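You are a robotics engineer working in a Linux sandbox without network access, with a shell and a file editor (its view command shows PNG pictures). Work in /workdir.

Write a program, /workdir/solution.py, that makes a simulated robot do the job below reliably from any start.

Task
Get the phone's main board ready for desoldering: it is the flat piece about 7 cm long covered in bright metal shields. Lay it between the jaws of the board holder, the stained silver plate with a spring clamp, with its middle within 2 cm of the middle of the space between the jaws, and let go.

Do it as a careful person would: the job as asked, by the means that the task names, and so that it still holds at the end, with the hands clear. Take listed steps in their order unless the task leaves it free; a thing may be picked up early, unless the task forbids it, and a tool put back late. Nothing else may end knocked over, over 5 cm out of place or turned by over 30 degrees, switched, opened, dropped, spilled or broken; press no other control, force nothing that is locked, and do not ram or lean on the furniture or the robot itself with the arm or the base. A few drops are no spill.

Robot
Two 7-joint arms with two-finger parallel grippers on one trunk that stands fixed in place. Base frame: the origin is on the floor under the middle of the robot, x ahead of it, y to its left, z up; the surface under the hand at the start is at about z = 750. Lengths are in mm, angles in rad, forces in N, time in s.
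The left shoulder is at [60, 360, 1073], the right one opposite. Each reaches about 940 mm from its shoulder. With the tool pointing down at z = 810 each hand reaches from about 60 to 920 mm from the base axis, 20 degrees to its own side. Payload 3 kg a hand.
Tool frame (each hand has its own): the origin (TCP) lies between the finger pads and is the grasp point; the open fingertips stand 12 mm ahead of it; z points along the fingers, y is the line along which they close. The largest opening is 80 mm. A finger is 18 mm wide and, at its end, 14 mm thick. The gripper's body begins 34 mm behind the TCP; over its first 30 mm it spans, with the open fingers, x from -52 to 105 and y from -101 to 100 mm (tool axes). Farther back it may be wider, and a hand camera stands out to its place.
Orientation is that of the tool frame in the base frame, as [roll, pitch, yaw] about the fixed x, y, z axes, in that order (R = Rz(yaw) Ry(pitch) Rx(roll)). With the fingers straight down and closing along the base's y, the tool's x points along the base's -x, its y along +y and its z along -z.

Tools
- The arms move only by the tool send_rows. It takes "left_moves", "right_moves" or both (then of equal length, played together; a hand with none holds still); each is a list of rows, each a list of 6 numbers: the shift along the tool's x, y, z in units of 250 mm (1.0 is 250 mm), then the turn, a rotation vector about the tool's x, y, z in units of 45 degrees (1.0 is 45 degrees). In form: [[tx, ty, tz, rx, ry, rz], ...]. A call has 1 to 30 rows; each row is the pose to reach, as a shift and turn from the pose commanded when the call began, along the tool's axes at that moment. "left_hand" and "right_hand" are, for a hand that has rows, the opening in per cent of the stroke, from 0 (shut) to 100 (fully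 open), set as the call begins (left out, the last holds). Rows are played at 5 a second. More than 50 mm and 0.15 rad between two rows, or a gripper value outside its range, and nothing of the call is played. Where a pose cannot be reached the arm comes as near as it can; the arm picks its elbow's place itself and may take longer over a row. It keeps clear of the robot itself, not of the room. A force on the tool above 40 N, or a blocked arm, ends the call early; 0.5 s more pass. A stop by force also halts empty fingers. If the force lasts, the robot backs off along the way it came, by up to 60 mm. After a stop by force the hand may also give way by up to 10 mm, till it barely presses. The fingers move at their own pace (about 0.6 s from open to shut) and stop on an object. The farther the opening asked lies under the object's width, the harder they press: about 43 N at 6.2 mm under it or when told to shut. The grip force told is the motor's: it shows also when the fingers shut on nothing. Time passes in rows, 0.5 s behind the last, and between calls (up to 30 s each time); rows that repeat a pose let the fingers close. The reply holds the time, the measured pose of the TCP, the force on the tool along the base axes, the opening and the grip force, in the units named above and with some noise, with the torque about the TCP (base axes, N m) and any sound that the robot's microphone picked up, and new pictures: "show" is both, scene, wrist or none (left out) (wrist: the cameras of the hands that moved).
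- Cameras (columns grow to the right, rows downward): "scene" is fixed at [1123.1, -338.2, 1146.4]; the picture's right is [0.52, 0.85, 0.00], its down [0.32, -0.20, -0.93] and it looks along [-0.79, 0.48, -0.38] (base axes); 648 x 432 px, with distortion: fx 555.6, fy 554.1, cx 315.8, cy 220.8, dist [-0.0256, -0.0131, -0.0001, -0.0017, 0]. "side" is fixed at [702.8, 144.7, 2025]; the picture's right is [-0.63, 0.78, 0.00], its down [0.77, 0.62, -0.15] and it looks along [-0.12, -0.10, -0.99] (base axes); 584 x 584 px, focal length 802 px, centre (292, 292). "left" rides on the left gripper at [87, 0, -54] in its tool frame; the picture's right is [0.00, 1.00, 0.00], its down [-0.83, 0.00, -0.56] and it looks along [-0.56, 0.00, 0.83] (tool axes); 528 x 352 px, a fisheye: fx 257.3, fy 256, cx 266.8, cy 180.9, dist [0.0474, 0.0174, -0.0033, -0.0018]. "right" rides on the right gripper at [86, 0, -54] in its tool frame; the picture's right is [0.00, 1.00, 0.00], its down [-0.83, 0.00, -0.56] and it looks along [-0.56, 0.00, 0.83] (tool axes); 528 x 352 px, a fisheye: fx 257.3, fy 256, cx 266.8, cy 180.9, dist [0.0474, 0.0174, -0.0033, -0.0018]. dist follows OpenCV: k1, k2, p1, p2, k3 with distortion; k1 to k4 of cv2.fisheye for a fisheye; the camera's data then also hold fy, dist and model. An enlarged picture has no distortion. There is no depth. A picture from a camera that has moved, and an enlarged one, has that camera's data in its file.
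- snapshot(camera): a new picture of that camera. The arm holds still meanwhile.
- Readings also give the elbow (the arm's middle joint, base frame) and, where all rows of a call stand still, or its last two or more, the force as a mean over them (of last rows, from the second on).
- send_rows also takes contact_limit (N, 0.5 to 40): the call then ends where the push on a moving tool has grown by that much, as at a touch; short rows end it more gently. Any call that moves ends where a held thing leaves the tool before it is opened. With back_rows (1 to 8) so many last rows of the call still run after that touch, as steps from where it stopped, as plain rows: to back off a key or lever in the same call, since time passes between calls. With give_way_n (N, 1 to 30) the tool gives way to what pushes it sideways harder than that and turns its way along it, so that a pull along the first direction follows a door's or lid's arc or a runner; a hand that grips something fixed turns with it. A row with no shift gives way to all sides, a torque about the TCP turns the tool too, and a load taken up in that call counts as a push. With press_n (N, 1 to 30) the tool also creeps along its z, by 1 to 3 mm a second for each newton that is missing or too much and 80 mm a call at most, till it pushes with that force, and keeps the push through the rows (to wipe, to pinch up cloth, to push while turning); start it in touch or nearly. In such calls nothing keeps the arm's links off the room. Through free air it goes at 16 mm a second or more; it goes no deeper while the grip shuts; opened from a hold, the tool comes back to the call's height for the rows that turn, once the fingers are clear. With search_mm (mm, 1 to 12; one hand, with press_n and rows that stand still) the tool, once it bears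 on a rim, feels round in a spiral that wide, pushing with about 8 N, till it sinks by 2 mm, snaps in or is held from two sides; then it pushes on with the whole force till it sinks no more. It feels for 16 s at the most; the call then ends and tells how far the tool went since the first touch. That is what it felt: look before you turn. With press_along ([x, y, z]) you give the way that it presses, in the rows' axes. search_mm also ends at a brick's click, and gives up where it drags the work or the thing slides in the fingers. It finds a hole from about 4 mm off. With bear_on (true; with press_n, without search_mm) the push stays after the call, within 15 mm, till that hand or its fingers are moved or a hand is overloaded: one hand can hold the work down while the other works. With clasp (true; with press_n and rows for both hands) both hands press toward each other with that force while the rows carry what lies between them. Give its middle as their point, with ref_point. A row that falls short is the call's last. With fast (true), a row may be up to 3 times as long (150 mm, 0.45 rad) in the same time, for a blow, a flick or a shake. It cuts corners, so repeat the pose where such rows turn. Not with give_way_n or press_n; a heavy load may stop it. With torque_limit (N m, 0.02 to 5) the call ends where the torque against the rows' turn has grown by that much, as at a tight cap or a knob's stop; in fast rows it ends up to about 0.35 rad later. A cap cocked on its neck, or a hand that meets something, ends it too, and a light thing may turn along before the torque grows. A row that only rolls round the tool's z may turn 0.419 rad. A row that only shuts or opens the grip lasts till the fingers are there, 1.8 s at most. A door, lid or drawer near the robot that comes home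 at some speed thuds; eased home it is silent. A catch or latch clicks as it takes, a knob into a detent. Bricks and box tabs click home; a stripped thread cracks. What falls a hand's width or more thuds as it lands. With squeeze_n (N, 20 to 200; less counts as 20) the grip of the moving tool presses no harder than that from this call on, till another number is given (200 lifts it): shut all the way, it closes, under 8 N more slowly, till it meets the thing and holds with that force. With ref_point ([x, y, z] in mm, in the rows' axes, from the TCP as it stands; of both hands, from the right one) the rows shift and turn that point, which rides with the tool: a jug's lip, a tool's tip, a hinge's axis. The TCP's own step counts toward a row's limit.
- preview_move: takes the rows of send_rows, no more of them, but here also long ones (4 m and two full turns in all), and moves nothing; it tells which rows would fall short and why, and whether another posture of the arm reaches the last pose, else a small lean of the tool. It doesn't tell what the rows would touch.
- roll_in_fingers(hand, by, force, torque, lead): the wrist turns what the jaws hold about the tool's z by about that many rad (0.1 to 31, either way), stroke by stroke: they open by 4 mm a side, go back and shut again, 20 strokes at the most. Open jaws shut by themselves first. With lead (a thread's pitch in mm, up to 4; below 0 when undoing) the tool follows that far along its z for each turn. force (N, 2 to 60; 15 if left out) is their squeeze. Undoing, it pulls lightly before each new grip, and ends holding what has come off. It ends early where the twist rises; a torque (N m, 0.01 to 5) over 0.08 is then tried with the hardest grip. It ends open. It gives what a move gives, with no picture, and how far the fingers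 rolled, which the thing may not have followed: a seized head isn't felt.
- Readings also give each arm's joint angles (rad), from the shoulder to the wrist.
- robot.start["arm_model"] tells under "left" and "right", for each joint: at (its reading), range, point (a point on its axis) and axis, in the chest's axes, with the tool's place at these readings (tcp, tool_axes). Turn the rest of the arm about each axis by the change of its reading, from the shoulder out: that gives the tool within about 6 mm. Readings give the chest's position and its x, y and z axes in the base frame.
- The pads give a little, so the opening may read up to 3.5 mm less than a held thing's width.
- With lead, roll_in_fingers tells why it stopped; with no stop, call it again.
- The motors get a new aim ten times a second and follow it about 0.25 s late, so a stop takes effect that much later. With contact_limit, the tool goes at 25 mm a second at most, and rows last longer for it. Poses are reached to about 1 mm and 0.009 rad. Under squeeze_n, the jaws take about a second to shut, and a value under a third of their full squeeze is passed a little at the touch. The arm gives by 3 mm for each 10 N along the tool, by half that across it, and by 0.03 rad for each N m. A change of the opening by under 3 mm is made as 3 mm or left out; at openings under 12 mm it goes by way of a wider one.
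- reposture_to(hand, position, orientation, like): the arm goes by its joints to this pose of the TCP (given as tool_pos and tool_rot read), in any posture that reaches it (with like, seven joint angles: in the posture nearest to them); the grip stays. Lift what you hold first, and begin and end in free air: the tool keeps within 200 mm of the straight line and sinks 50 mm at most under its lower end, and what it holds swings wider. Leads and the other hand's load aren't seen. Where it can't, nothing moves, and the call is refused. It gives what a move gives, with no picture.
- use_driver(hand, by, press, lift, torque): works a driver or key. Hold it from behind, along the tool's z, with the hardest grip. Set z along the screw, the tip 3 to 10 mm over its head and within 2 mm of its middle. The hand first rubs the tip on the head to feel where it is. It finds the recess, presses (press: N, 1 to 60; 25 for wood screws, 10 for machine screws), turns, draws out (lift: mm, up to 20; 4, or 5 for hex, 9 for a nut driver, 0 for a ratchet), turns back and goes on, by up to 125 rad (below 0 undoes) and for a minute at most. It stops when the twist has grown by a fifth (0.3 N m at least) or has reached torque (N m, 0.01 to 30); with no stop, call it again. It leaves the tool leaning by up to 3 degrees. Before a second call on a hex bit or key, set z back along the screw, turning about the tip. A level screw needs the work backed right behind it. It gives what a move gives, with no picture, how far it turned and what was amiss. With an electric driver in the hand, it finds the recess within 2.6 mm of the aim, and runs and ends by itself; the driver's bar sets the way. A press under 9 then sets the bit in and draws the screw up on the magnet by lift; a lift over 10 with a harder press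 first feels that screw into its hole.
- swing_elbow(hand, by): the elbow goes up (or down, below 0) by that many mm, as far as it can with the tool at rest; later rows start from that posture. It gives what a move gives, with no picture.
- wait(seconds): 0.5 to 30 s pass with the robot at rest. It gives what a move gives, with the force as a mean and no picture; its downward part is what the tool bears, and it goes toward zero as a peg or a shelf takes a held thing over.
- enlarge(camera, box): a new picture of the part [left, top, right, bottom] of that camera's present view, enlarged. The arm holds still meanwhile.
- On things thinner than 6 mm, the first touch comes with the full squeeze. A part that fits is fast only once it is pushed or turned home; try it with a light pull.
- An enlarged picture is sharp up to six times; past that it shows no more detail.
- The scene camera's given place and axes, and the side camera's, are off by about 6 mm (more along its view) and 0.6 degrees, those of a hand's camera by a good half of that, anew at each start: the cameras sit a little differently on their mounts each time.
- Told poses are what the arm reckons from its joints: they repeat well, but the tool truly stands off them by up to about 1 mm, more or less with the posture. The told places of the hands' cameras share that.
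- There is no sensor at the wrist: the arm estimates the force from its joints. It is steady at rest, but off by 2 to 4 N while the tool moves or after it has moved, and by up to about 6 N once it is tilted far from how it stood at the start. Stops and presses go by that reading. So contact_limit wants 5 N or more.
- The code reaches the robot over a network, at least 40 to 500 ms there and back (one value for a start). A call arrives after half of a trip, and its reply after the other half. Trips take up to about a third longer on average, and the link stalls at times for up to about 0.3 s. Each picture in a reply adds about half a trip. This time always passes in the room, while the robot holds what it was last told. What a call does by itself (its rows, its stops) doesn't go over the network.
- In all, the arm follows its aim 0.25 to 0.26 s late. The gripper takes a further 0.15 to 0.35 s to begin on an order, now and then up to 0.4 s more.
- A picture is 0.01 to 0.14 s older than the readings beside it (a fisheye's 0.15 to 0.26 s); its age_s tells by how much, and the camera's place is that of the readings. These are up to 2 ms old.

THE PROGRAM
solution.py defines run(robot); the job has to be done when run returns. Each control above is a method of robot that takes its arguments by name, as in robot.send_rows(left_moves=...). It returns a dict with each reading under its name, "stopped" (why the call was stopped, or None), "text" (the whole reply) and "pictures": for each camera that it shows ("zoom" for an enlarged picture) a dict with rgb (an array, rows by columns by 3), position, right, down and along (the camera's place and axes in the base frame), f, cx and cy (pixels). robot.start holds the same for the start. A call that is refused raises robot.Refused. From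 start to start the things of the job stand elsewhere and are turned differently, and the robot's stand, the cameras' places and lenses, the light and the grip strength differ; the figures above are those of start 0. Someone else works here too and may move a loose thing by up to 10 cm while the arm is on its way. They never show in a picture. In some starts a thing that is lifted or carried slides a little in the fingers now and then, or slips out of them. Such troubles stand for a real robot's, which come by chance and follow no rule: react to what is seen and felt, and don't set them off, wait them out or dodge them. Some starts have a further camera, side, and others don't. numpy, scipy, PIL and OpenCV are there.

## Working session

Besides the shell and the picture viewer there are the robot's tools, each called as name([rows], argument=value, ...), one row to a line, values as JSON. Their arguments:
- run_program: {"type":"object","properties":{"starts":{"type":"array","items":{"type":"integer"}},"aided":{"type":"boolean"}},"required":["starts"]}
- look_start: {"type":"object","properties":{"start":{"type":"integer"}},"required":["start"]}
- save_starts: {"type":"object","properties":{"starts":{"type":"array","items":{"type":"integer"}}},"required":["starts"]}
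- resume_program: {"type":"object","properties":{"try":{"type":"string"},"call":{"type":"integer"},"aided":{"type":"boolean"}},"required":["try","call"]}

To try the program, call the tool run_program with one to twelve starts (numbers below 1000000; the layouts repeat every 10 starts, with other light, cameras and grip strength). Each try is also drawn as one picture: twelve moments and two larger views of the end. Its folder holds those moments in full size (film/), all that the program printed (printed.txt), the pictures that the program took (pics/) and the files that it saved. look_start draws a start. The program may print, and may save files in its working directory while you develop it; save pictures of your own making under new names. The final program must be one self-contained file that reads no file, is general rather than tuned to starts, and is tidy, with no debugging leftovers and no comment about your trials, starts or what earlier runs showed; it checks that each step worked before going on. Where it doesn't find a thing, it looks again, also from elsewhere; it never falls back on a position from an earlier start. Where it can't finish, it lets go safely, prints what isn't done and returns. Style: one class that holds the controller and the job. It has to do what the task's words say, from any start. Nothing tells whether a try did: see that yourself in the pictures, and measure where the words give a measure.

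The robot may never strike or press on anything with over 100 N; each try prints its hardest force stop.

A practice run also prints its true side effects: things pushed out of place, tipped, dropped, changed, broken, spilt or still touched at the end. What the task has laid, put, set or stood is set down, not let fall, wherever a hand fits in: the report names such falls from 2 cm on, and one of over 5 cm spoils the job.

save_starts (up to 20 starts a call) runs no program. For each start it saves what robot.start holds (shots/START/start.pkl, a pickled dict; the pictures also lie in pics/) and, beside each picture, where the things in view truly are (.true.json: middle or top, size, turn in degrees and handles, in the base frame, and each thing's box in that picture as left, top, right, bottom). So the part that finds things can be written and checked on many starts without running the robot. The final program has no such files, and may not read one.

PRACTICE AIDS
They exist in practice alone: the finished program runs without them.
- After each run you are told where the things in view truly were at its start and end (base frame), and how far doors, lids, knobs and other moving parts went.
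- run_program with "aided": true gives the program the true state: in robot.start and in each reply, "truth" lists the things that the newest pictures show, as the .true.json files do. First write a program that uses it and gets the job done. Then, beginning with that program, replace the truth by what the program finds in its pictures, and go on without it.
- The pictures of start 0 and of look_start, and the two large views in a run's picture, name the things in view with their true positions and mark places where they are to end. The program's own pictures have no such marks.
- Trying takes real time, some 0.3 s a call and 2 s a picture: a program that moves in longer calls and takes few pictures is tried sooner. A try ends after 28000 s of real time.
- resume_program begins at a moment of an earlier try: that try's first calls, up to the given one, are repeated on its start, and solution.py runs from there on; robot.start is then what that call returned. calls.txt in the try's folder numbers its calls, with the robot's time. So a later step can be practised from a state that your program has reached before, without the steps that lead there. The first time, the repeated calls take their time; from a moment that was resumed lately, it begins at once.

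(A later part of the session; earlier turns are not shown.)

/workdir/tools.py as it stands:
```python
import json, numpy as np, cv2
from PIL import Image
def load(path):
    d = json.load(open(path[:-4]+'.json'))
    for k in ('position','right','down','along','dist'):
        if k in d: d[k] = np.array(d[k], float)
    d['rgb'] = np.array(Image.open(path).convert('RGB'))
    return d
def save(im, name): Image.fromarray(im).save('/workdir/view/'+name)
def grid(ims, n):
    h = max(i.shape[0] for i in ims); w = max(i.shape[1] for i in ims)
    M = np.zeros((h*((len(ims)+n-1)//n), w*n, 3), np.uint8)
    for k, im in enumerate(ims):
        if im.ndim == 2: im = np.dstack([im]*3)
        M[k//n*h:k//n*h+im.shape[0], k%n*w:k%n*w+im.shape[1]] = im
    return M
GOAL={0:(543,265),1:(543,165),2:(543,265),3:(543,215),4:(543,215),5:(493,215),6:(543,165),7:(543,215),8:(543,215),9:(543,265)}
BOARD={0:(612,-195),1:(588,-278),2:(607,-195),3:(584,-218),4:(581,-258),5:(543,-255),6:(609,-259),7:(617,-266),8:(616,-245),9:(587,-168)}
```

View /workdir/view/b.png

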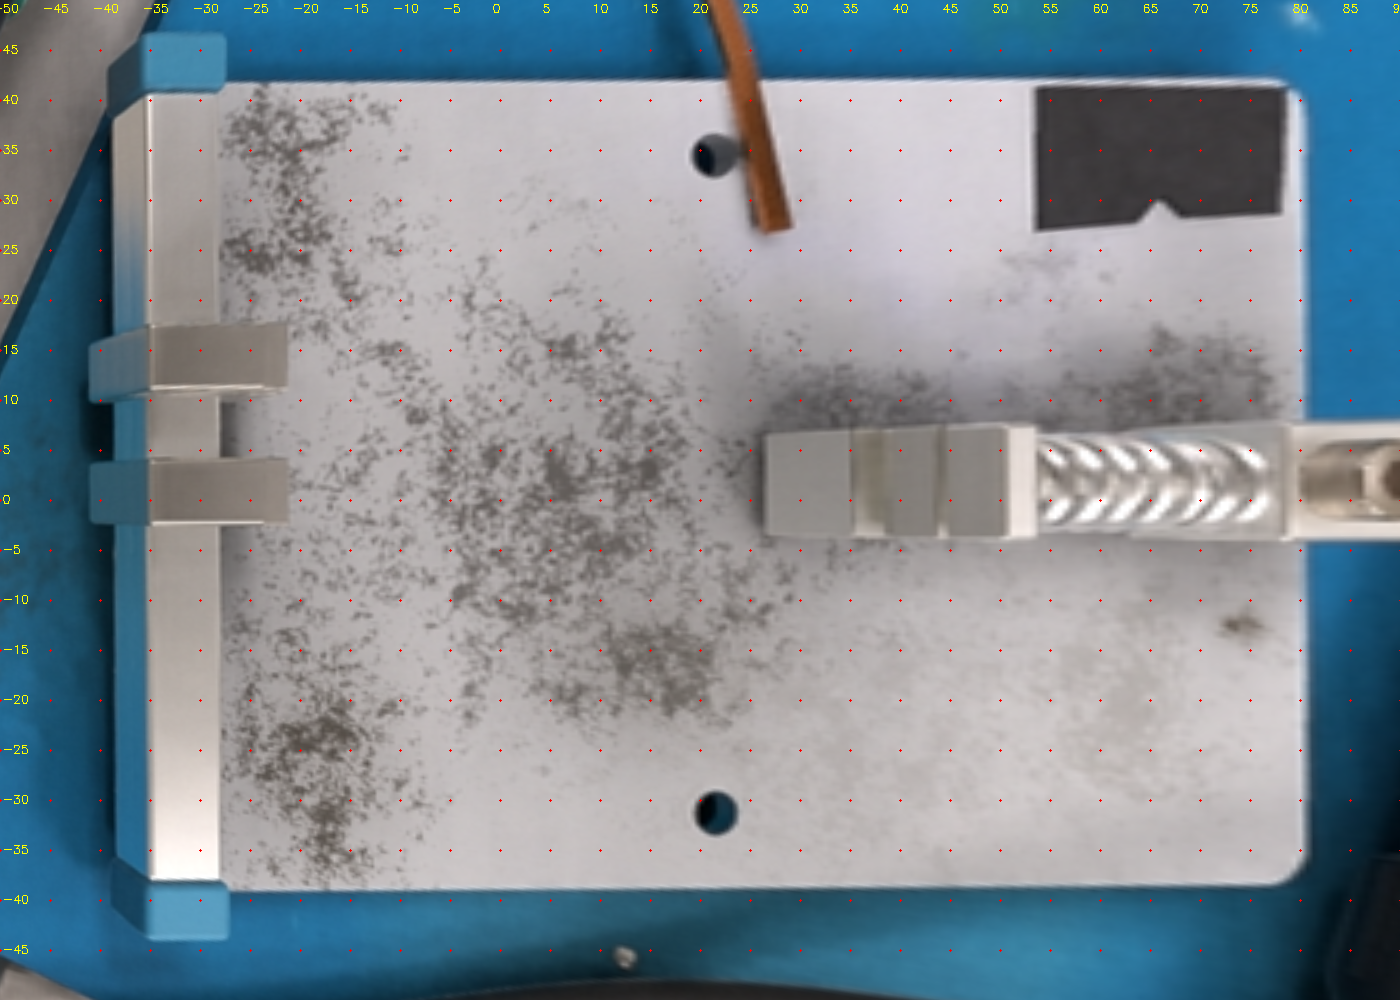

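View /workdir/view/h.png

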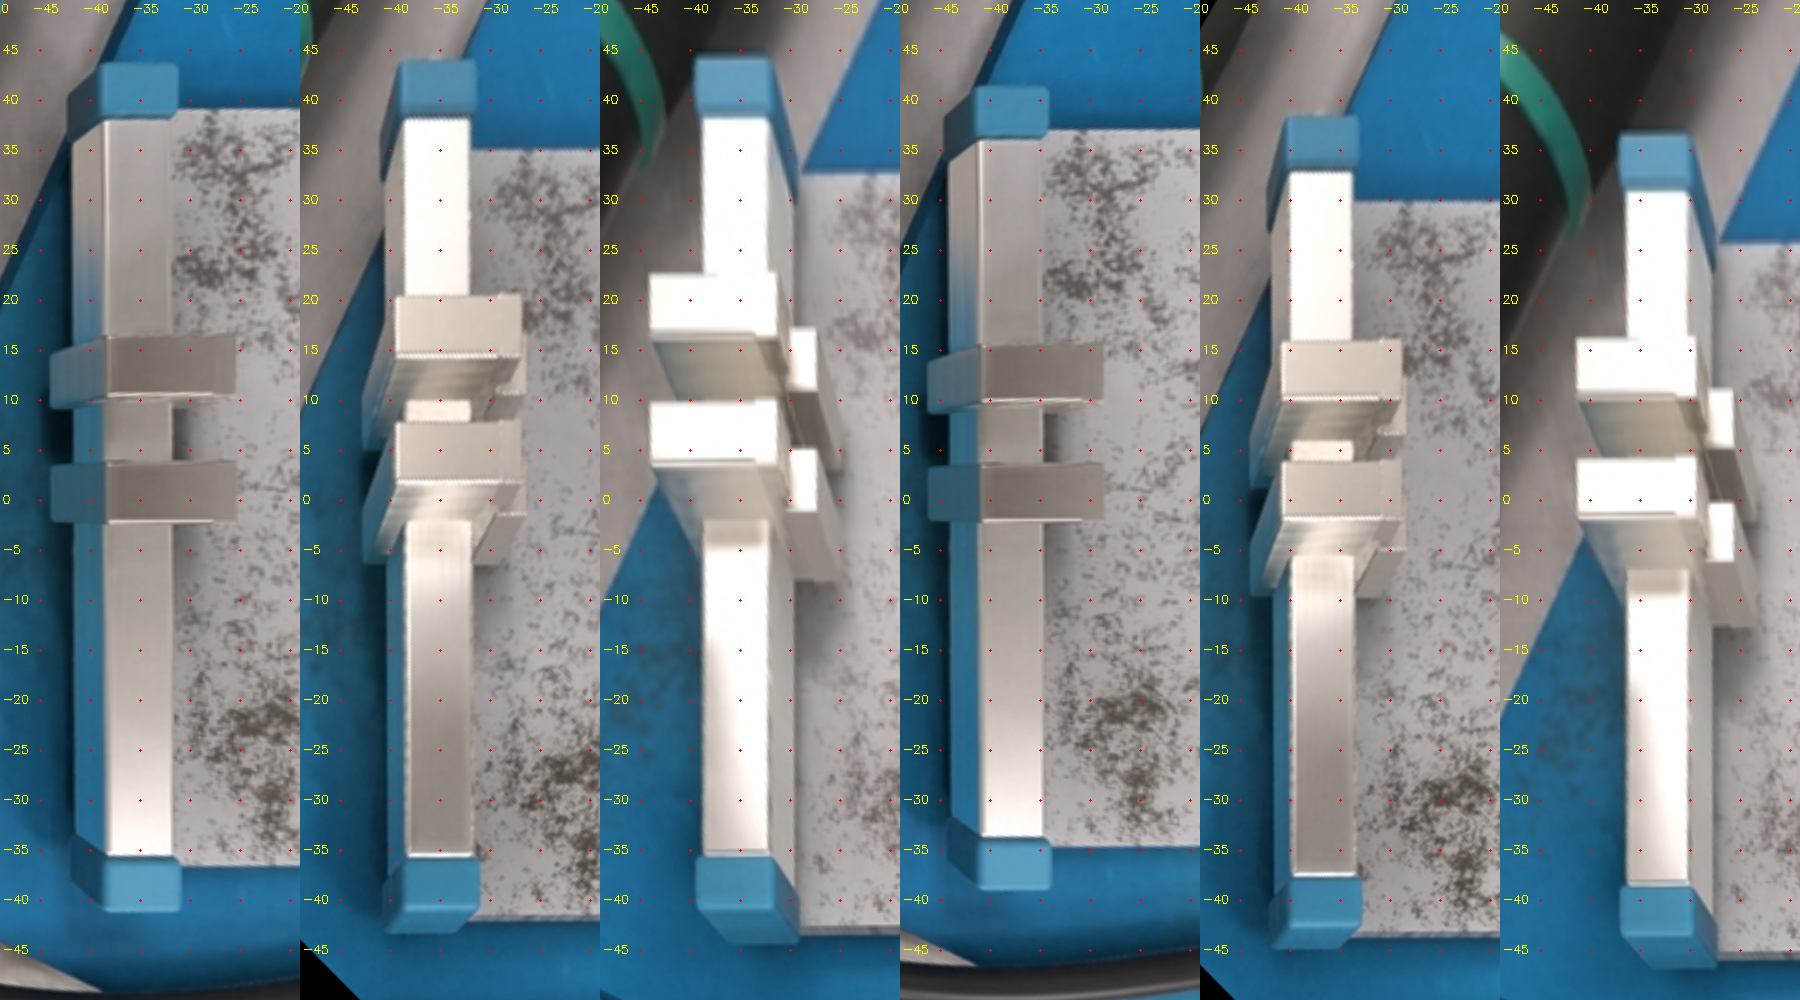

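```bash
cd /workdir; mkdir -p src; cat > src/a_head.py <<'EOF'
"""Seat a phone's main board between the jaws of a spring board holder.

Lengths are in mm, angles in rad. A pose is a 4 x 4 matrix. Board and holder are
found by fitting drawings of them to the pictures of the hand cameras.
"""
import cv2
import numpy as np
from scipy.optimize import least_squares
from scipy.spatial.transform import Rotation

EOF
cat > src/b_geo.py <<'EOF'

# ---------------------------------------------------------------- geometry

def pose_of(x=0.0, y=0.0, z=0.0, yaw=0.0, pitch=0.0, roll=0.0):
    pose = np.eye(4)
    pose[:3, :3] = Rotation.from_euler("xyz", [roll, pitch, yaw]).as_matrix()
    pose[:3, 3] = x, y, z
    return pose


def apply(pose, points):
    return np.asarray(points, float) @ pose[:3, :3].T + pose[:3, 3]


def shifted(pose, by):
    """The pose moved along the base axes."""
    return pose_of(*by) @ pose


def between(a, b):
    """Pose b in the axes of pose a."""
    return np.linalg.inv(a) @ b


def yaw_of(pose):
    return float(np.arctan2(pose[1, 0], pose[0, 0]))


def tilt_of(pose):
    return float(np.arccos(min(1.0, abs(pose[2, 2]))))


def wrap(angle):
    return (angle + np.pi) % (2 * np.pi) - np.pi


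def project(picture, points):
    """Pixel positions of base-frame points."""
    ray = np.asarray(points, float) - picture["position"]
    x, y, z = (ray @ np.asarray(picture[axis]) for axis in ("right", "down", "along"))
    k = picture.get("dist")
    if picture.get("model") == "fisheye":
        radius = np.hypot(x, y) + 1e-9
        angle = np.arctan2(radius, z)
        scale = angle * np.polyval([*k[3::-1], 1], angle ** 2) / radius
    else:
        scale = 1 / np.maximum(z, 1e-3)
        if k is not None:
            scale = scale * np.polyval([k[1], k[0], 1], np.minimum((x * x + y * y) * scale ** 2, 1.5))
    return np.stack([picture["cx"] + picture["f"] * x * scale,
                     picture["cy"] + picture.get("fy", picture["f"]) * y * scale], -1)


def in_view(picture, pixels):
    rows, columns = picture["rgb"].shape[:2]
    return np.all((pixels > 1) & (pixels < (columns - 2, rows - 2)), -1)


def sample(image, pixels):
    pixels = np.clip(pixels, -9, 9999).astype(np.float32)
    return cv2.remap(image, pixels[..., 0], pixels[..., 1], cv2.INTER_LINEAR, borderMode=cv2.BORDER_REPLICATE)

EOF
cat > src/c_models.py <<'EOF'

# ---------------------------------------------------------------- drawings

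RED, BLUE = 0, 2


def box(x, y, length, width):
    return [(x + i * length / 2, y + j * width / 2) for i, j in ((-1, -1), (1, -1), (1, 1), (-1, 1))]


def disc(x, y, radius):
    return [(x + radius * np.cos(a), y + radius * np.sin(a)) for a in np.arange(0.5, 8) * np.pi / 4]


def face(outline, z, red, blue, contrast, reach, channel=RED, wall=0.0):
    """A flat face of a thing, its outline anticlockwise.

    red and blue are its tones. contrast is 1 or -1 where it is brighter or darker than its
    surroundings in the given channel, 0 where it may be either. reach is how far off its
    edges can be told from their neighbours (0: they are not used). wall is its side's height.
    """
    return dict(outline=np.array(outline, float), z=z, tones=(red, blue), contrast=contrast,
                reach=reach, channel=channel, wall=wall)


def drawing(faces, rim_red, rim_blue, plane, spacing):
    """A thing's faces with points along their edges; rim_* are the tones around it (None: any)."""
    edges = []
    for f in faces:
        if not f["reach"]:
            continue
        for a, b in zip(f["outline"], np.roll(f["outline"], -1, 0)):
            length = np.linalg.norm(b - a)
            count = max(1, int(length / spacing))
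            normal = (b - a)[::-1] * (1, -1) / length
            edges += [(*(a + (b - a) * (i + 0.5) / count), f["z"], *normal, 0,
                       f["contrast"], f["reach"], f["channel"], f["wall"]) for i in range(count)]
    edges = np.array(edges)
    return dict(faces=faces, rim=(rim_red, rim_blue), plane=plane, points=edges[:, :3], normals=edges[:, 3:6],
                contrast=edges[:, 6], reach=edges[:, 7], channel=edges[:, 8].astype(int), wall=edges[:, 9])


# The board: origin in the middle of its underside, x along it, the tabs toward -y.
BOARD_OUTLINE = [(-30.9, -13.9), (-26.7, -14), (-25, -7), (-6.4, -7.2), (-6.5, -19.1), (10.3, -19.6), (11, -7.2),
                 (19.1, -7.3), (19.2, -19.4), (25.8, -19.8), (28.2, -13.3), (26.6, -7.3), (30.9, -7.2),
                 (30.9, 19.6), (-21.8, 19.7), (-30.9, 17.8)]
SHIELD_HOLES = (
    [disc(4.3, y, 0.5) for y in (-2.7, 2.8, 8.3)] + [disc(11, y, 0.5) for y in (0.9, 5.2)]
    + [disc(x, y, 0.5) for x in (8.2, 10.4, 12.6, 22.1, 24.35, 26.6) for y in (-1.3, 7.4)]
    + [box(x, 2.8, 1.75, 1.15) for x in (7.55, 10.35, 13.1, 22.05, 24.55, 27.05)]
    + [box(x, y, 0.75, 1.85) for x in (14.6, 17.35) for y in (-2.75, 0, 5.5, 8.25)])
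BOARD = drawing([
    face(BOARD_OUTLINE, 1, 0.2, 0.15, -1, 5, BLUE, wall=1),
    face([(-29.7, -1.8), (-26, -6.2), (-3.7, -6.3), (-1.1, -3.8), (-1.1, 16.9), (-3.8, 18.9), (-25, 18.5),
          (-29.7, 14.5)], 3, 0.9, 0.9, 1, 2, wall=2),
    face([(-28.8, -1.4), (-25.6, -5.3), (-4.1, -5.4), (-2, -3.4), (-2, 16.4), (-4.1, 18), (-24.6, 17.6),
          (-28.8, 14.1)], 3, 0.25, 0.2, -1, 2, wall=-2),
    face([(-25.4, 5.5), (-21.9, -2.6), (-18.4, -2.6), (-18.4, 12.6), (-14.9, 14.4), (-14.9, 17.3), (-18.9, 14.4),
          (-25.4, 16.4), (-25.4, 12.9), (-23.9, 12.5)], 2, 0.9, 0.9, 1, 3, wall=1),
    face(box(-9.3, 4.9, 12.4, 12.4), 1, 0.55, 0.5, 1, 0),
    face(box(-9.3, 4.9, 8, 8), 1, 0.35, 0.15, -1, 0),
    face([(1.1, 13), (23.4, 13), (25.7, 15.2), (25.2, 19.1), (1.9, 19.1)], 3, 0.9, 0.9, 1, 3, wall=2),
    face(box(15.33, 2.8, 27.75, 18.4), 3, 0.9, 0.9, 1, 3, wall=2),
    *(face(hole, 3, 0.2, 0.2, -1, 1) for hole in SHIELD_HOLES),
], None, 0.65, plane=2.5, spacing=1.5)

# The holder: origin on its plate midway between the jaws, x toward the sprung jaw.
HOLDER = drawing([
    face([(-28, -40.3), (76, -40.3), (79.5, -37), (79.5, 37), (76, 40.3), (-28, 40.3)], 0, 0.8, 0.8, 1, 6, wall=3),
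    face(box(-31, 0, 6, 80.6), 0, 0.7, 0.7, 1, 0),
    *(face(disc(x, y, r), 0, 0.6, 0.58, -1, 0) for x, y, r in ((3, -3, 17), (-21, 28, 9), (-21, -27, 9))),
    face(box(-36.45, 0, 6.5, 73.6), 6.7, 0.8, 0.8, 0, 2),
    *(face(box(-36.35, y, 11.7, 5.7), 11.9, 0.7, 0.7, 0, 1) for y in (-0.25, 11.65)),
    *(face(disc(20.4, y, 2.3), 0, 0.15, 0.3, -1, 4) for y in (-32.9, 32.9)),
    face([(52.5, 25.3), (62.5, 26), (64.8, 28.5), (67, 26.5), (77.1, 26.9), (77.5, 39.6), (52.4, 39.5)],
         0, 0.2, 0.2, -1, 6),
], 0.15, None, plane=0, spacing=2.5)

EOF
cat > src/d_vision.py <<'EOF'

# ---------------------------------------------------------------- finding a drawing in a picture

def template(model, yaw, resolution):
    """For each of the red and blue channels: the drawing seen from above, and its mask."""
    fine, rim = 4, 5
    half = int(max(np.abs(f["outline"]).max() for f in model["faces"]) * 1.2 / resolution + rim)
    size = (2 * half + 1) * fine
    turn = pose_of(yaw=yaw)[:2, :2]
    tones, inside = np.zeros((size, size, 2), np.float32), np.zeros((size, size), np.uint8)
    for f in model["faces"]:
        corners = np.round((f["outline"] @ turn.T * fine / resolution + (size - 1) / 2) * 8).astype(np.int32)
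        cv2.fillPoly(tones, [corners], f["tones"], shift=3)
        cv2.fillPoly(inside, [corners], 1, shift=3)
    around = cv2.distanceTransform(1 - inside, cv2.DIST_L2, 3) < rim * fine / resolution
    layers = []
    for i, rim_tone in enumerate(model["rim"]):
        tone = np.where(inside, tones[..., i], 0.4 if rim_tone is None else rim_tone)
        mask = inside if rim_tone is None else around
        tone, mask = (cv2.resize(a.astype(np.float32), (2 * half + 1,) * 2, interpolation=cv2.INTER_AREA)
                      for a in (tone, mask))
        layers.append((cv2.GaussianBlur(tone, (0, 0), 0.7), mask))
    return layers


def search(model, picture, plane, extent, yaws, resolution, count):
    """The most likely poses of a thing lying in a plane, within extent (x, y) of the plane's origin."""
    templates = [template(model, yaw, resolution) for yaw in yaws]
    half = templates[0][0][0].shape[0] // 2
    xs, ys = (np.arange(-(int(e / resolution) + half), int(e / resolution) + half + 1) * resolution for e in extent)
    fine = np.meshgrid(*((v[:, None] + np.array([-0.25, 0.25]) * resolution).ravel() for v in (xs, ys)))
    pixels = project(picture, apply(plane, np.dstack([*fine, np.full_like(fine[0], model["plane"])])))
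    view = np.dstack([sample(picture["rgb"], pixels) / 255, in_view(picture, pixels)]).astype(np.float32)
    view = cv2.GaussianBlur(cv2.resize(view, (len(xs), len(ys)), interpolation=cv2.INTER_AREA), (0, 0), 0.7)
    channels = [np.ascontiguousarray(view[..., c]) for c in (RED, BLUE)]
    scores = []
    for layers in templates:
        score = 0
        for image, (tone, mask) in zip(channels, layers):
            weight = mask / mask.sum()
            tone = tone - (tone * weight).sum()
            mean, square, product = (cv2.matchTemplate(a, b, cv2.TM_CCORR) for a, b in
                                     ((image, weight), (image * image, weight), (image, tone * weight)))
            score = score + product / np.sqrt((np.abs(square - mean ** 2) + 4e-4) * (tone ** 2 * weight).sum()) / 2
        scores.append(score * view[half:-half, half:-half, 3])
    scores = np.array(scores)
    grid_x, grid_y = np.meshgrid(xs[half:-half], ys[half:-half])
    poses = []
    for _ in range(count):
        turn, row, column = np.unravel_index(scores.argmax(), scores.shape)
        x, y = grid_x[row, column], grid_y[row, column]
        poses.append((float(scores[turn, row, column]), plane @ pose_of(x, y, yaw=yaws[turn])))
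        near = np.hypot(grid_x - x, grid_y - y) < 20
        scores[(np.abs(wrap(np.asarray(yaws) - yaws[turn])) < 0.8)[:, None, None] & near] = -1
    return poses


def find_edges(model, picture, image, pose, reach):
    """Looks up to reach mm across each of the drawing's visible edges for that edge in the picture.

    Returns the edge points (the thing's axes), where they were seen (pixels), the picture's
    directions across them, their misses (mm) and how clear each is (0 to 1).
    """
    points, normals = model["points"].copy(), model["normals"]
    eye = apply(np.linalg.inv(pose), picture["position"]) - points
    wall_shows = model["wall"] * (eye * normals).sum(1) / np.abs(eye[:, 2])
    dark_wall = (wall_shows > 0) & (model["wall"] > 0) & (model["contrast"] < 0)
    points[dark_wall, 2] -= model["wall"][dark_wall]
    used = (model["reach"] >= reach) & (dark_wall | (wall_shows < 0.25))
    used &= in_view(picture, project(picture, apply(pose, points)))
    points, normals, contrast, channel = points[used], normals[used], model["contrast"][used], model["channel"][used]
    if len(points) < 20:
        return None
    along = np.cross([0, 0, 1], normals)
    steps = np.linspace(-reach, reach, 25)
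    profile = 0
    for side in (-0.15, 0, 0.15):
        line = (points + side * min(reach, 2) * along)[:, None] + steps[:, None] * normals[:, None]
        profile = profile + sample(image, project(picture, apply(pose, line)))[np.arange(len(points)), :, channel] / 3
    fall = profile[:, :-4] + profile[:, 1:-3] - profile[:, 3:-1] - profile[:, 4:]
    fall = np.where(contrast[:, None] == 0, np.abs(fall), fall * contrast[:, None]) / 2
    fall /= profile.mean(1, keepdims=True) + 20
    steps = steps[2:-2]
    best = (fall * np.exp(-0.5 * (steps / reach) ** 2))[:, 1:-1].argmax(1) + 1
    before, peak, after = (fall[np.arange(len(best)), best + i] for i in (-1, 0, 1))
    miss = steps[best] + (steps[1] - steps[0]) * np.clip((after - before) / (4 * peak - 2 * (before + after) + 1e-6), -1, 1)
    clear = np.clip(peak / 0.12 - 0.25, 0, 1) * (peak >= np.maximum(before, after) * 0.97)
    seen = project(picture, apply(pose, points + miss[:, None] * normals))
    tangent = project(picture, apply(pose, points + miss[:, None] * normals + along)) - seen
    across = tangent[:, ::-1] * (1, -1) / np.linalg.norm(tangent, axis=1, keepdims=True)
    return points, seen, across, miss, clear


def fit(model, picture, guess, slack_z, slack_tilt):
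    """Refines a pose on the thing's edges; height and tilt are held to the guess with the given slack.

    Returns the share of the edges that were found in place, and the pose.
    """
    image = picture["rgb"].astype(np.float32)
    pixel = np.linalg.norm(guess[:3, 3] - picture["position"]) / picture["f"]
    slack = np.array([20, 20, slack_z, 0.3, slack_tilt, slack_tilt])
    change = np.zeros(6)
    finest = max(0.7, 3 * pixel)
    for reach in np.maximum([4, 3, 2, 2, 1, 1, 0.7, 0.7], finest):
        edges = find_edges(model, picture, cv2.GaussianBlur(image, (0, 0), max(0.6, reach / pixel / 8)),
                           guess @ pose_of(*change), reach)
        if edges is None:
            return 0.0, guess
        points, seen, across, miss, clear = edges

        def errors(c):
            off = ((project(picture, apply(guess @ pose_of(*c), points)) - seen) * across).sum(1) * pixel / (reach / 7)
            return np.r_[clear * off / (1 + off * off) ** 0.25, c / slack]

        change = least_squares(errors, change, loss="soft_l1", x_scale=[1, 1, 1, .02, .02, .02], max_nfev=12).x
    return float(np.mean(clear * (np.abs(miss) < finest / 2.5))), guess @ pose_of(*change)

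EOF
cat > vt.py <<'EOF'
import importlib.util, sys, time, glob
from tools import *
exec(''.join(open(f).read() for f in ('src/a_head.py','src/b_geo.py','src/c_models.py','src/d_vision.py')))
def desc(T): 
    r=Rotation.from_matrix(T[:3,:3]).as_euler('xyz',degrees=True)
    return f"[{T[0,3]:.1f} {T[1,3]:.1f} {T[2,3]:.1f}] yaw {r[2]:.1f} p {r[1]:.1f} r {r[0]:.1f}"
def overlay(pic,*pairs,sc=2):
    im=cv2.resize(pic['rgb'],None,fx=sc,fy=sc,interpolation=cv2.INTER_CUBIC)
    for m,T in pairs:
        e=find_edges(m,pic,cv2.GaussianBlur(pic['rgb'].astype(np.float32),(0,0),0.6),T,0.7)
        if e is None: continue
        for uv,mi,cl in zip(project(pic,apply(T,e[0])),e[3],e[4]):
            cv2.circle(im,(int(round((uv[0]+.5)*sc-.5)),int(round((uv[1]+.5)*sc-.5))),1,(0,255,0) if cl>.5 and abs(mi)<.28 else (255,0,0),-1)
    return im
EOF
cat > t1.py <<'EOF'
from vt import *
yaws=np.radians(np.arange(-180,180,10))
for s in range(20):
    for cam,m,z,c,ext,res,tr in (('right',BOARD,753,(580,-200),(160,200),1.5,BOARD_XY[s%10]),('left',HOLDER,765,(550,200),(130,180),3,GOAL[s%10])):
        pic=load(f'shots/{s}/pics/000_{cam}.png'); t=time.time()
        P=search(m,pic,pose_of(*c,z),ext,yaws,res,3); t=time.time()-t
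        print(s,cam,f'{t:.1f}s',' | '.join(f"{sc:.2f} d={np.hypot(*(T[:2,3]-tr)):.0f} y={np.degrees(yaw_of(T)):.0f}" for sc,T in P))
EOF
sed -i 's/^BOARD=/BOARD_XY=/' tools.py; python t1.py
```

```text
0 right 0.6s 0.83 d=1 y=0 | 0.66 d=148 y=-10 | 0.64 d=193 y=160
0 left 0.2s 0.67 d=5 y=30 | 0.50 d=43 y=-140 | 0.44 d=45 y=-60
1 right 0.4s 0.71 d=3 y=0 | 0.66 d=189 y=160 | 0.64 d=142 y=-10
1 left 0.2s 0.68 d=4 y=30 | 0.50 d=41 y=-150 | 0.43 d=61 y=-140
2 right 0.5s 0.75 d=5 y=0 | 0.68 d=146 y=-10 | 0.65 d=193 y=-180
2 left 0.2s 0.69 d=5 y=30 | 0.51 d=38 y=-140 | 0.43 d=33 y=-50
3 right 0.5s 0.90 d=4 y=0 | 0.66 d=133 y=-10 | 0.66 d=182 y=-180
3 left 0.2s 0.69 d=12 y=30 | 0.48 d=35 y=-160 | 0.44 d=52 y=-130
4 right 0.5s 0.78 d=2 y=0 | 0.67 d=171 y=-10 | 0.66 d=213 y=150
4 left 0.2s 0.49 d=40 y=-150 | 0.43 d=61 y=-130 | 0.39 d=72 y=-70
5 right 0.4s 0.81 d=4 y=0 | 0.66 d=159 y=-10 | 0.65 d=201 y=160
5 left 0.2s 0.67 d=9 y=30 | 0.49 d=47 y=-140 | 0.48 d=235 y=30
6 right 0.4s 0.89 d=4 y=0 | 0.65 d=113 y=-10 | 0.64 d=162 y=-180
6 left 0.2s 0.69 d=4 y=30 | 0.52 d=47 y=-140 | 0.44 d=47 y=-60
7 right 0.4s 0.87 d=2 y=0 | 0.67 d=169 y=-10 | 0.65 d=117 y=-10
7 left 0.2s 0.73 d=6 y=30 | 0.50 d=42 y=-140 | 0.43 d=62 y=-70
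8 right 0.4s 0.67 d=189 y=160 | 0.67 d=3 y=0 | 0.64 d=146 y=-10
8 left 0.2s 0.67 d=4 y=30 | 0.47 d=57 y=-130 | 0.44 d=37 y=-140
9 right 0.4s 0.87 d=1 y=0 | 0.65 d=205 y=90 | 0.64 d=135 y=-10
9 left 0.2s 0.64 d=5 y=30 | 0.53 d=35 y=-140 | 0.44 d=55 y=-140
10 right 0.4s 0.88 d=1 y=0 | 0.67 d=150 y=-10 | 0.65 d=198 y=-180
10 left 0.2s 0.61 d=2 y=30 | 0.50 d=38 y=-160 | 0.46 d=13 y=-180
11 right 0.4s 0.90 d=8 y=0 | 0.66 d=140 y=-10 | 0.63 d=190 y=-180
11 left 0.2s 0.70 d=3 y=30 | 0.51 d=44 y=-140 | 0.43 d=42 y=-60
12 right 0.4s 0.69 d=2 y=0 | 0.68 d=191 y=160 | 0.67 d=182 y=100
12 left 0.2s 0.69 d=2 y=30 | 0.49 d=54 y=-130 | 0.43 d=34 y=-160
13 right 0.4s 0.78 d=2 y=0 | 0.67 d=183 y=160 | 0.65 d=136 y=-10
13 left 0.2s 0.68 d=3 y=30 | 0.48 d=53 y=-140 | 0.42 d=75 y=-70
14 right 0.4s 0.83 d=4 y=0 | 0.67 d=168 y=-10 | 0.64 d=216 y=-180
14 left 0.2s 0.69 d=4 y=30 | 0.48 d=55 y=-140 | 0.46 d=41 y=-160
15 right 0.4s 0.91 d=4 y=0 | 0.66 d=165 y=-10 | 0.65 d=212 y=-180
15 left 0.2s 0.70 d=3 y=30 | 0.48 d=40 y=-160 | 0.45 d=230 y=30
16 right 0.4s 0.83 d=4 y=0 | 0.65 d=117 y=-10 | 0.65 d=161 y=160
16 left 0.2s 0.68 d=8 y=30 | 0.50 d=45 y=-140 | 0.44 d=68 y=-70
17 right 0.4s 0.80 d=5 y=0 | 0.68 d=160 y=-10 | 0.64 d=206 y=-180
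17 left 0.2s 0.68 d=4 y=30 | 0.47 d=36 y=-160 | 0.45 d=56 y=-130
18 right 0.4s 0.79 d=2 y=0 | 0.67 d=145 y=-10 | 0.66 d=187 y=160
18 left 0.1s 0.65 d=4 y=30 | 0.53 d=38 y=-140 | 0.44 d=39 y=-60
19 right 0.5s 0.91 d=2 y=0 | 0.67 d=137 y=-10 | 0.63 d=187 y=-180
19 left 0.2s 0.67 d=5 y=30 | 0.49 d=52 y=-130 | 0.43 d=42 y=-50
```

```bash
cd /workdir; cat > t2.py <<'EOF'
from vt import *
ims=[]
def loc(m,pic,T,ext,yaws,res,sz,st):
    t=time.time()
    s0,P=search(m,pic,T,(ext,ext),np.radians(yaws),res,1)[0]
    q,F=fit(m,pic,P,sz,st)
    print(f'  ncc {s0:.2f} q {q:.2f}',desc(F),f'{time.time()-t:.1f}s'); return F
for n in ('003','005','008','011','016'):
    pic=load(f'runs/003_start1/pics/{n}_zoom.png')
    F=loc(BOARD,pic,pose_of(588,-278,753),8,np.arange(-9,10,3),0.6,4,0.1)
    if n in('003','011'): ims.append(overlay(pic,(BOARD,F)))
for n in ('009','011','014'):
    pic=load(f'runs/004_start1/pics/{n}_zoom.png')
    F=loc(HOLDER,pic,pose_of(543,165,765,np.radians(26)),10,np.arange(-9,10,3),1.5,4,0.01)
    if n in('009',): ims.append(overlay(pic,(HOLDER,F)))
fs=sorted(glob.glob('runs/006_start3/pics/*zoom.png'))
pic=load(fs[1])
F=loc(BOARD,pic,pose_of(541,213,793.5,np.radians(26)),8,np.arange(-9,10,3),0.6,4,0.1)
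H=loc(HOLDER,pic,pose_of(543,215,765,np.radians(26)),10,np.arange(-9,10,3),1.5,4,0.01)
ims.append(overlay(pic,(BOARD,F),(HOLDER,H)))
pic=load(sorted(glob.glob('runs/007_start3/pics/*zoom.png'))[0])
F=loc(BOARD,pic,pose_of(546,210,772,np.radians(26)),8,np.arange(-9,10,3),0.6,4,0.1)
H=loc(HOLDER,pic,pose_of(543,215,765,np.radians(26)),10,np.arange(-9,10,3),1.5,4,0.01)
print(desc(between(H,F)))
for f in sorted(glob.glob('runs/007_start3/pics/*right.png'))[1:-1]:
    pic=load(f); print(f)
    C=np.eye(4); C[:3,:3]=np.stack([pic['right'],pic['down'],pic['along']],1); C[:3,3]=pic['position']
    if 'rel' not in dir():
        p0=load(fs[1]); C0=np.eye(4); C0[:3,:3]=np.stack([p0['right'],p0['down'],p0['along']],1); C0[:3,3]=p0['position']
        rel=between(C0,loc(BOARD,p0,pose_of(541,213,793.5,np.radians(26)),8,np.arange(-9,10,3),0.6,4,0.1))
    q,F=fit(BOARD,pic,C@rel,2,0.05); q2,H2=fit(HOLDER,pic,H,2,0.01)
    print(f'{q:.2f} {q2:.2f}',desc(between(H2,F)),'|',desc(H2))
save(grid(ims,2)[::1],'b.png')
EOF
python t2.py
```

```text
  ncc 0.66 q 0.77 [589.5 -277.5 754.9] yaw -0.1 p -0.4 r -0.4 0.3s
  ncc 0.68 q 0.91 [589.9 -277.7 754.7] yaw -0.1 p -0.1 r -0.2 0.2s
  ncc 0.70 q 0.77 [588.9 -278.1 754.9] yaw -0.1 p -0.2 r -0.4 0.2s
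  ncc 0.74 q 0.79 [589.3 -276.8 754.9] yaw -0.3 p -0.4 r -0.7 0.2s
  ncc 0.71 q 0.64 [588.4 -278.1 754.4] yaw -0.2 p 0.4 r -0.1 0.2s
  ncc 0.75 q 0.85 [544.3 166.3 766.0] yaw 25.4 p -0.1 r -0.1 0.2s
  ncc 0.75 q 0.76 [545.0 166.9 766.1] yaw 25.4 p -0.2 r -0.0 0.2s
  ncc 0.60 q 0.57 [544.1 167.3 766.3] yaw 25.2 p -0.2 r -0.0 0.2s
  ncc 0.57 q 0.81 [541.5 210.0 794.2] yaw 25.8 p 0.4 r -0.4 0.2s
  ncc 0.38 q 0.52 [543.1 212.5 764.9] yaw 25.4 p 0.4 r 0.4 0.2s
  ncc 0.74 q 0.89 [545.6 207.6 772.9] yaw 26.3 p 0.6 r -0.6 0.2s
  ncc 0.59 q 0.77 [543.0 212.8 765.0] yaw 25.5 p 0.4 r 0.3 0.2s
[0.0 -5.7 8.0] yaw 0.8 p 0.1 r -0.9
runs/007_start3/pics/024_right.png
  ncc 0.57 q 0.81 [541.5 210.0 794.2] yaw 25.8 p 0.4 r -0.4 0.2s
0.72 0.53 [-7.9 -5.7 23.6] yaw 0.8 p 6.0 r -0.9 | [543.0 212.3 765.1] yaw 25.4 p 0.4 r 0.4
runs/007_start3/pics/025_right.png
0.65 0.56 [-8.7 -5.7 13.6] yaw 0.9 p 5.4 r -0.8 | [543.0 212.3 764.7] yaw 25.3 p 0.4 r 0.4
runs/007_start3/pics/026_right.png
0.64 0.57 [-3.4 -5.7 12.7] yaw 1.0 p 5.5 r -1.0 | [543.1 212.3 765.0] yaw 25.3 p 0.4 r 0.4
runs/007_start3/pics/027_right.png
0.65 0.56 [-2.9 -5.7 10.6] yaw 0.9 p 5.6 r -0.6 | [543.4 212.3 764.9] yaw 25.3 p 0.5 r 0.2
runs/007_start3/pics/028_right.png
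0.65 0.57 [-1.3 -5.6 10.7] yaw 0.9 p 5.6 r -0.9 | [543.2 212.2 764.7] yaw 25.3 p 0.4 r 0.3
runs/007_start3/pics/029_right.png
0.66 0.56 [1.8 -5.4 10.7] yaw 0.9 p 5.6 r -0.8 | [543.2 212.4 764.7] yaw 25.3 p 0.4 r 0.3
runs/007_start3/pics/030_right.png
0.65 0.51 [1.5 -5.2 9.2] yaw 1.0 p 2.9 r -0.9 | [543.1 212.3 764.8] yaw 25.3 p 0.4 r 0.4
runs/007_start3/pics/031_right.png
0.61 0.46 [1.5 -5.6 7.7] yaw 1.0 p -0.0 r -0.7 | [543.1 212.3 764.7] yaw 25.3 p 0.3 r 0.0
runs/007_start3/pics/032_right.png
0.61 0.45 [0.2 -5.8 7.8] yaw 0.8 p 0.0 r -1.0 | [543.2 212.6 764.7] yaw 25.4 p 0.4 r 0.2
runs/007_start3/pics/033_right.png
0.63 0.52 [0.2 -5.7 7.8] yaw 0.7 p 0.1 r -1.0 | [543.2 212.5 764.7] yaw 25.5 p 0.4 r 0.3
runs/007_start3/pics/034_right.png
0.11 0.77 [2.9 -5.8 44.2] yaw 1.9 p -0.7 r 1.8 | [542.8 212.5 765.0] yaw 25.5 p 0.5 r 0.0
```

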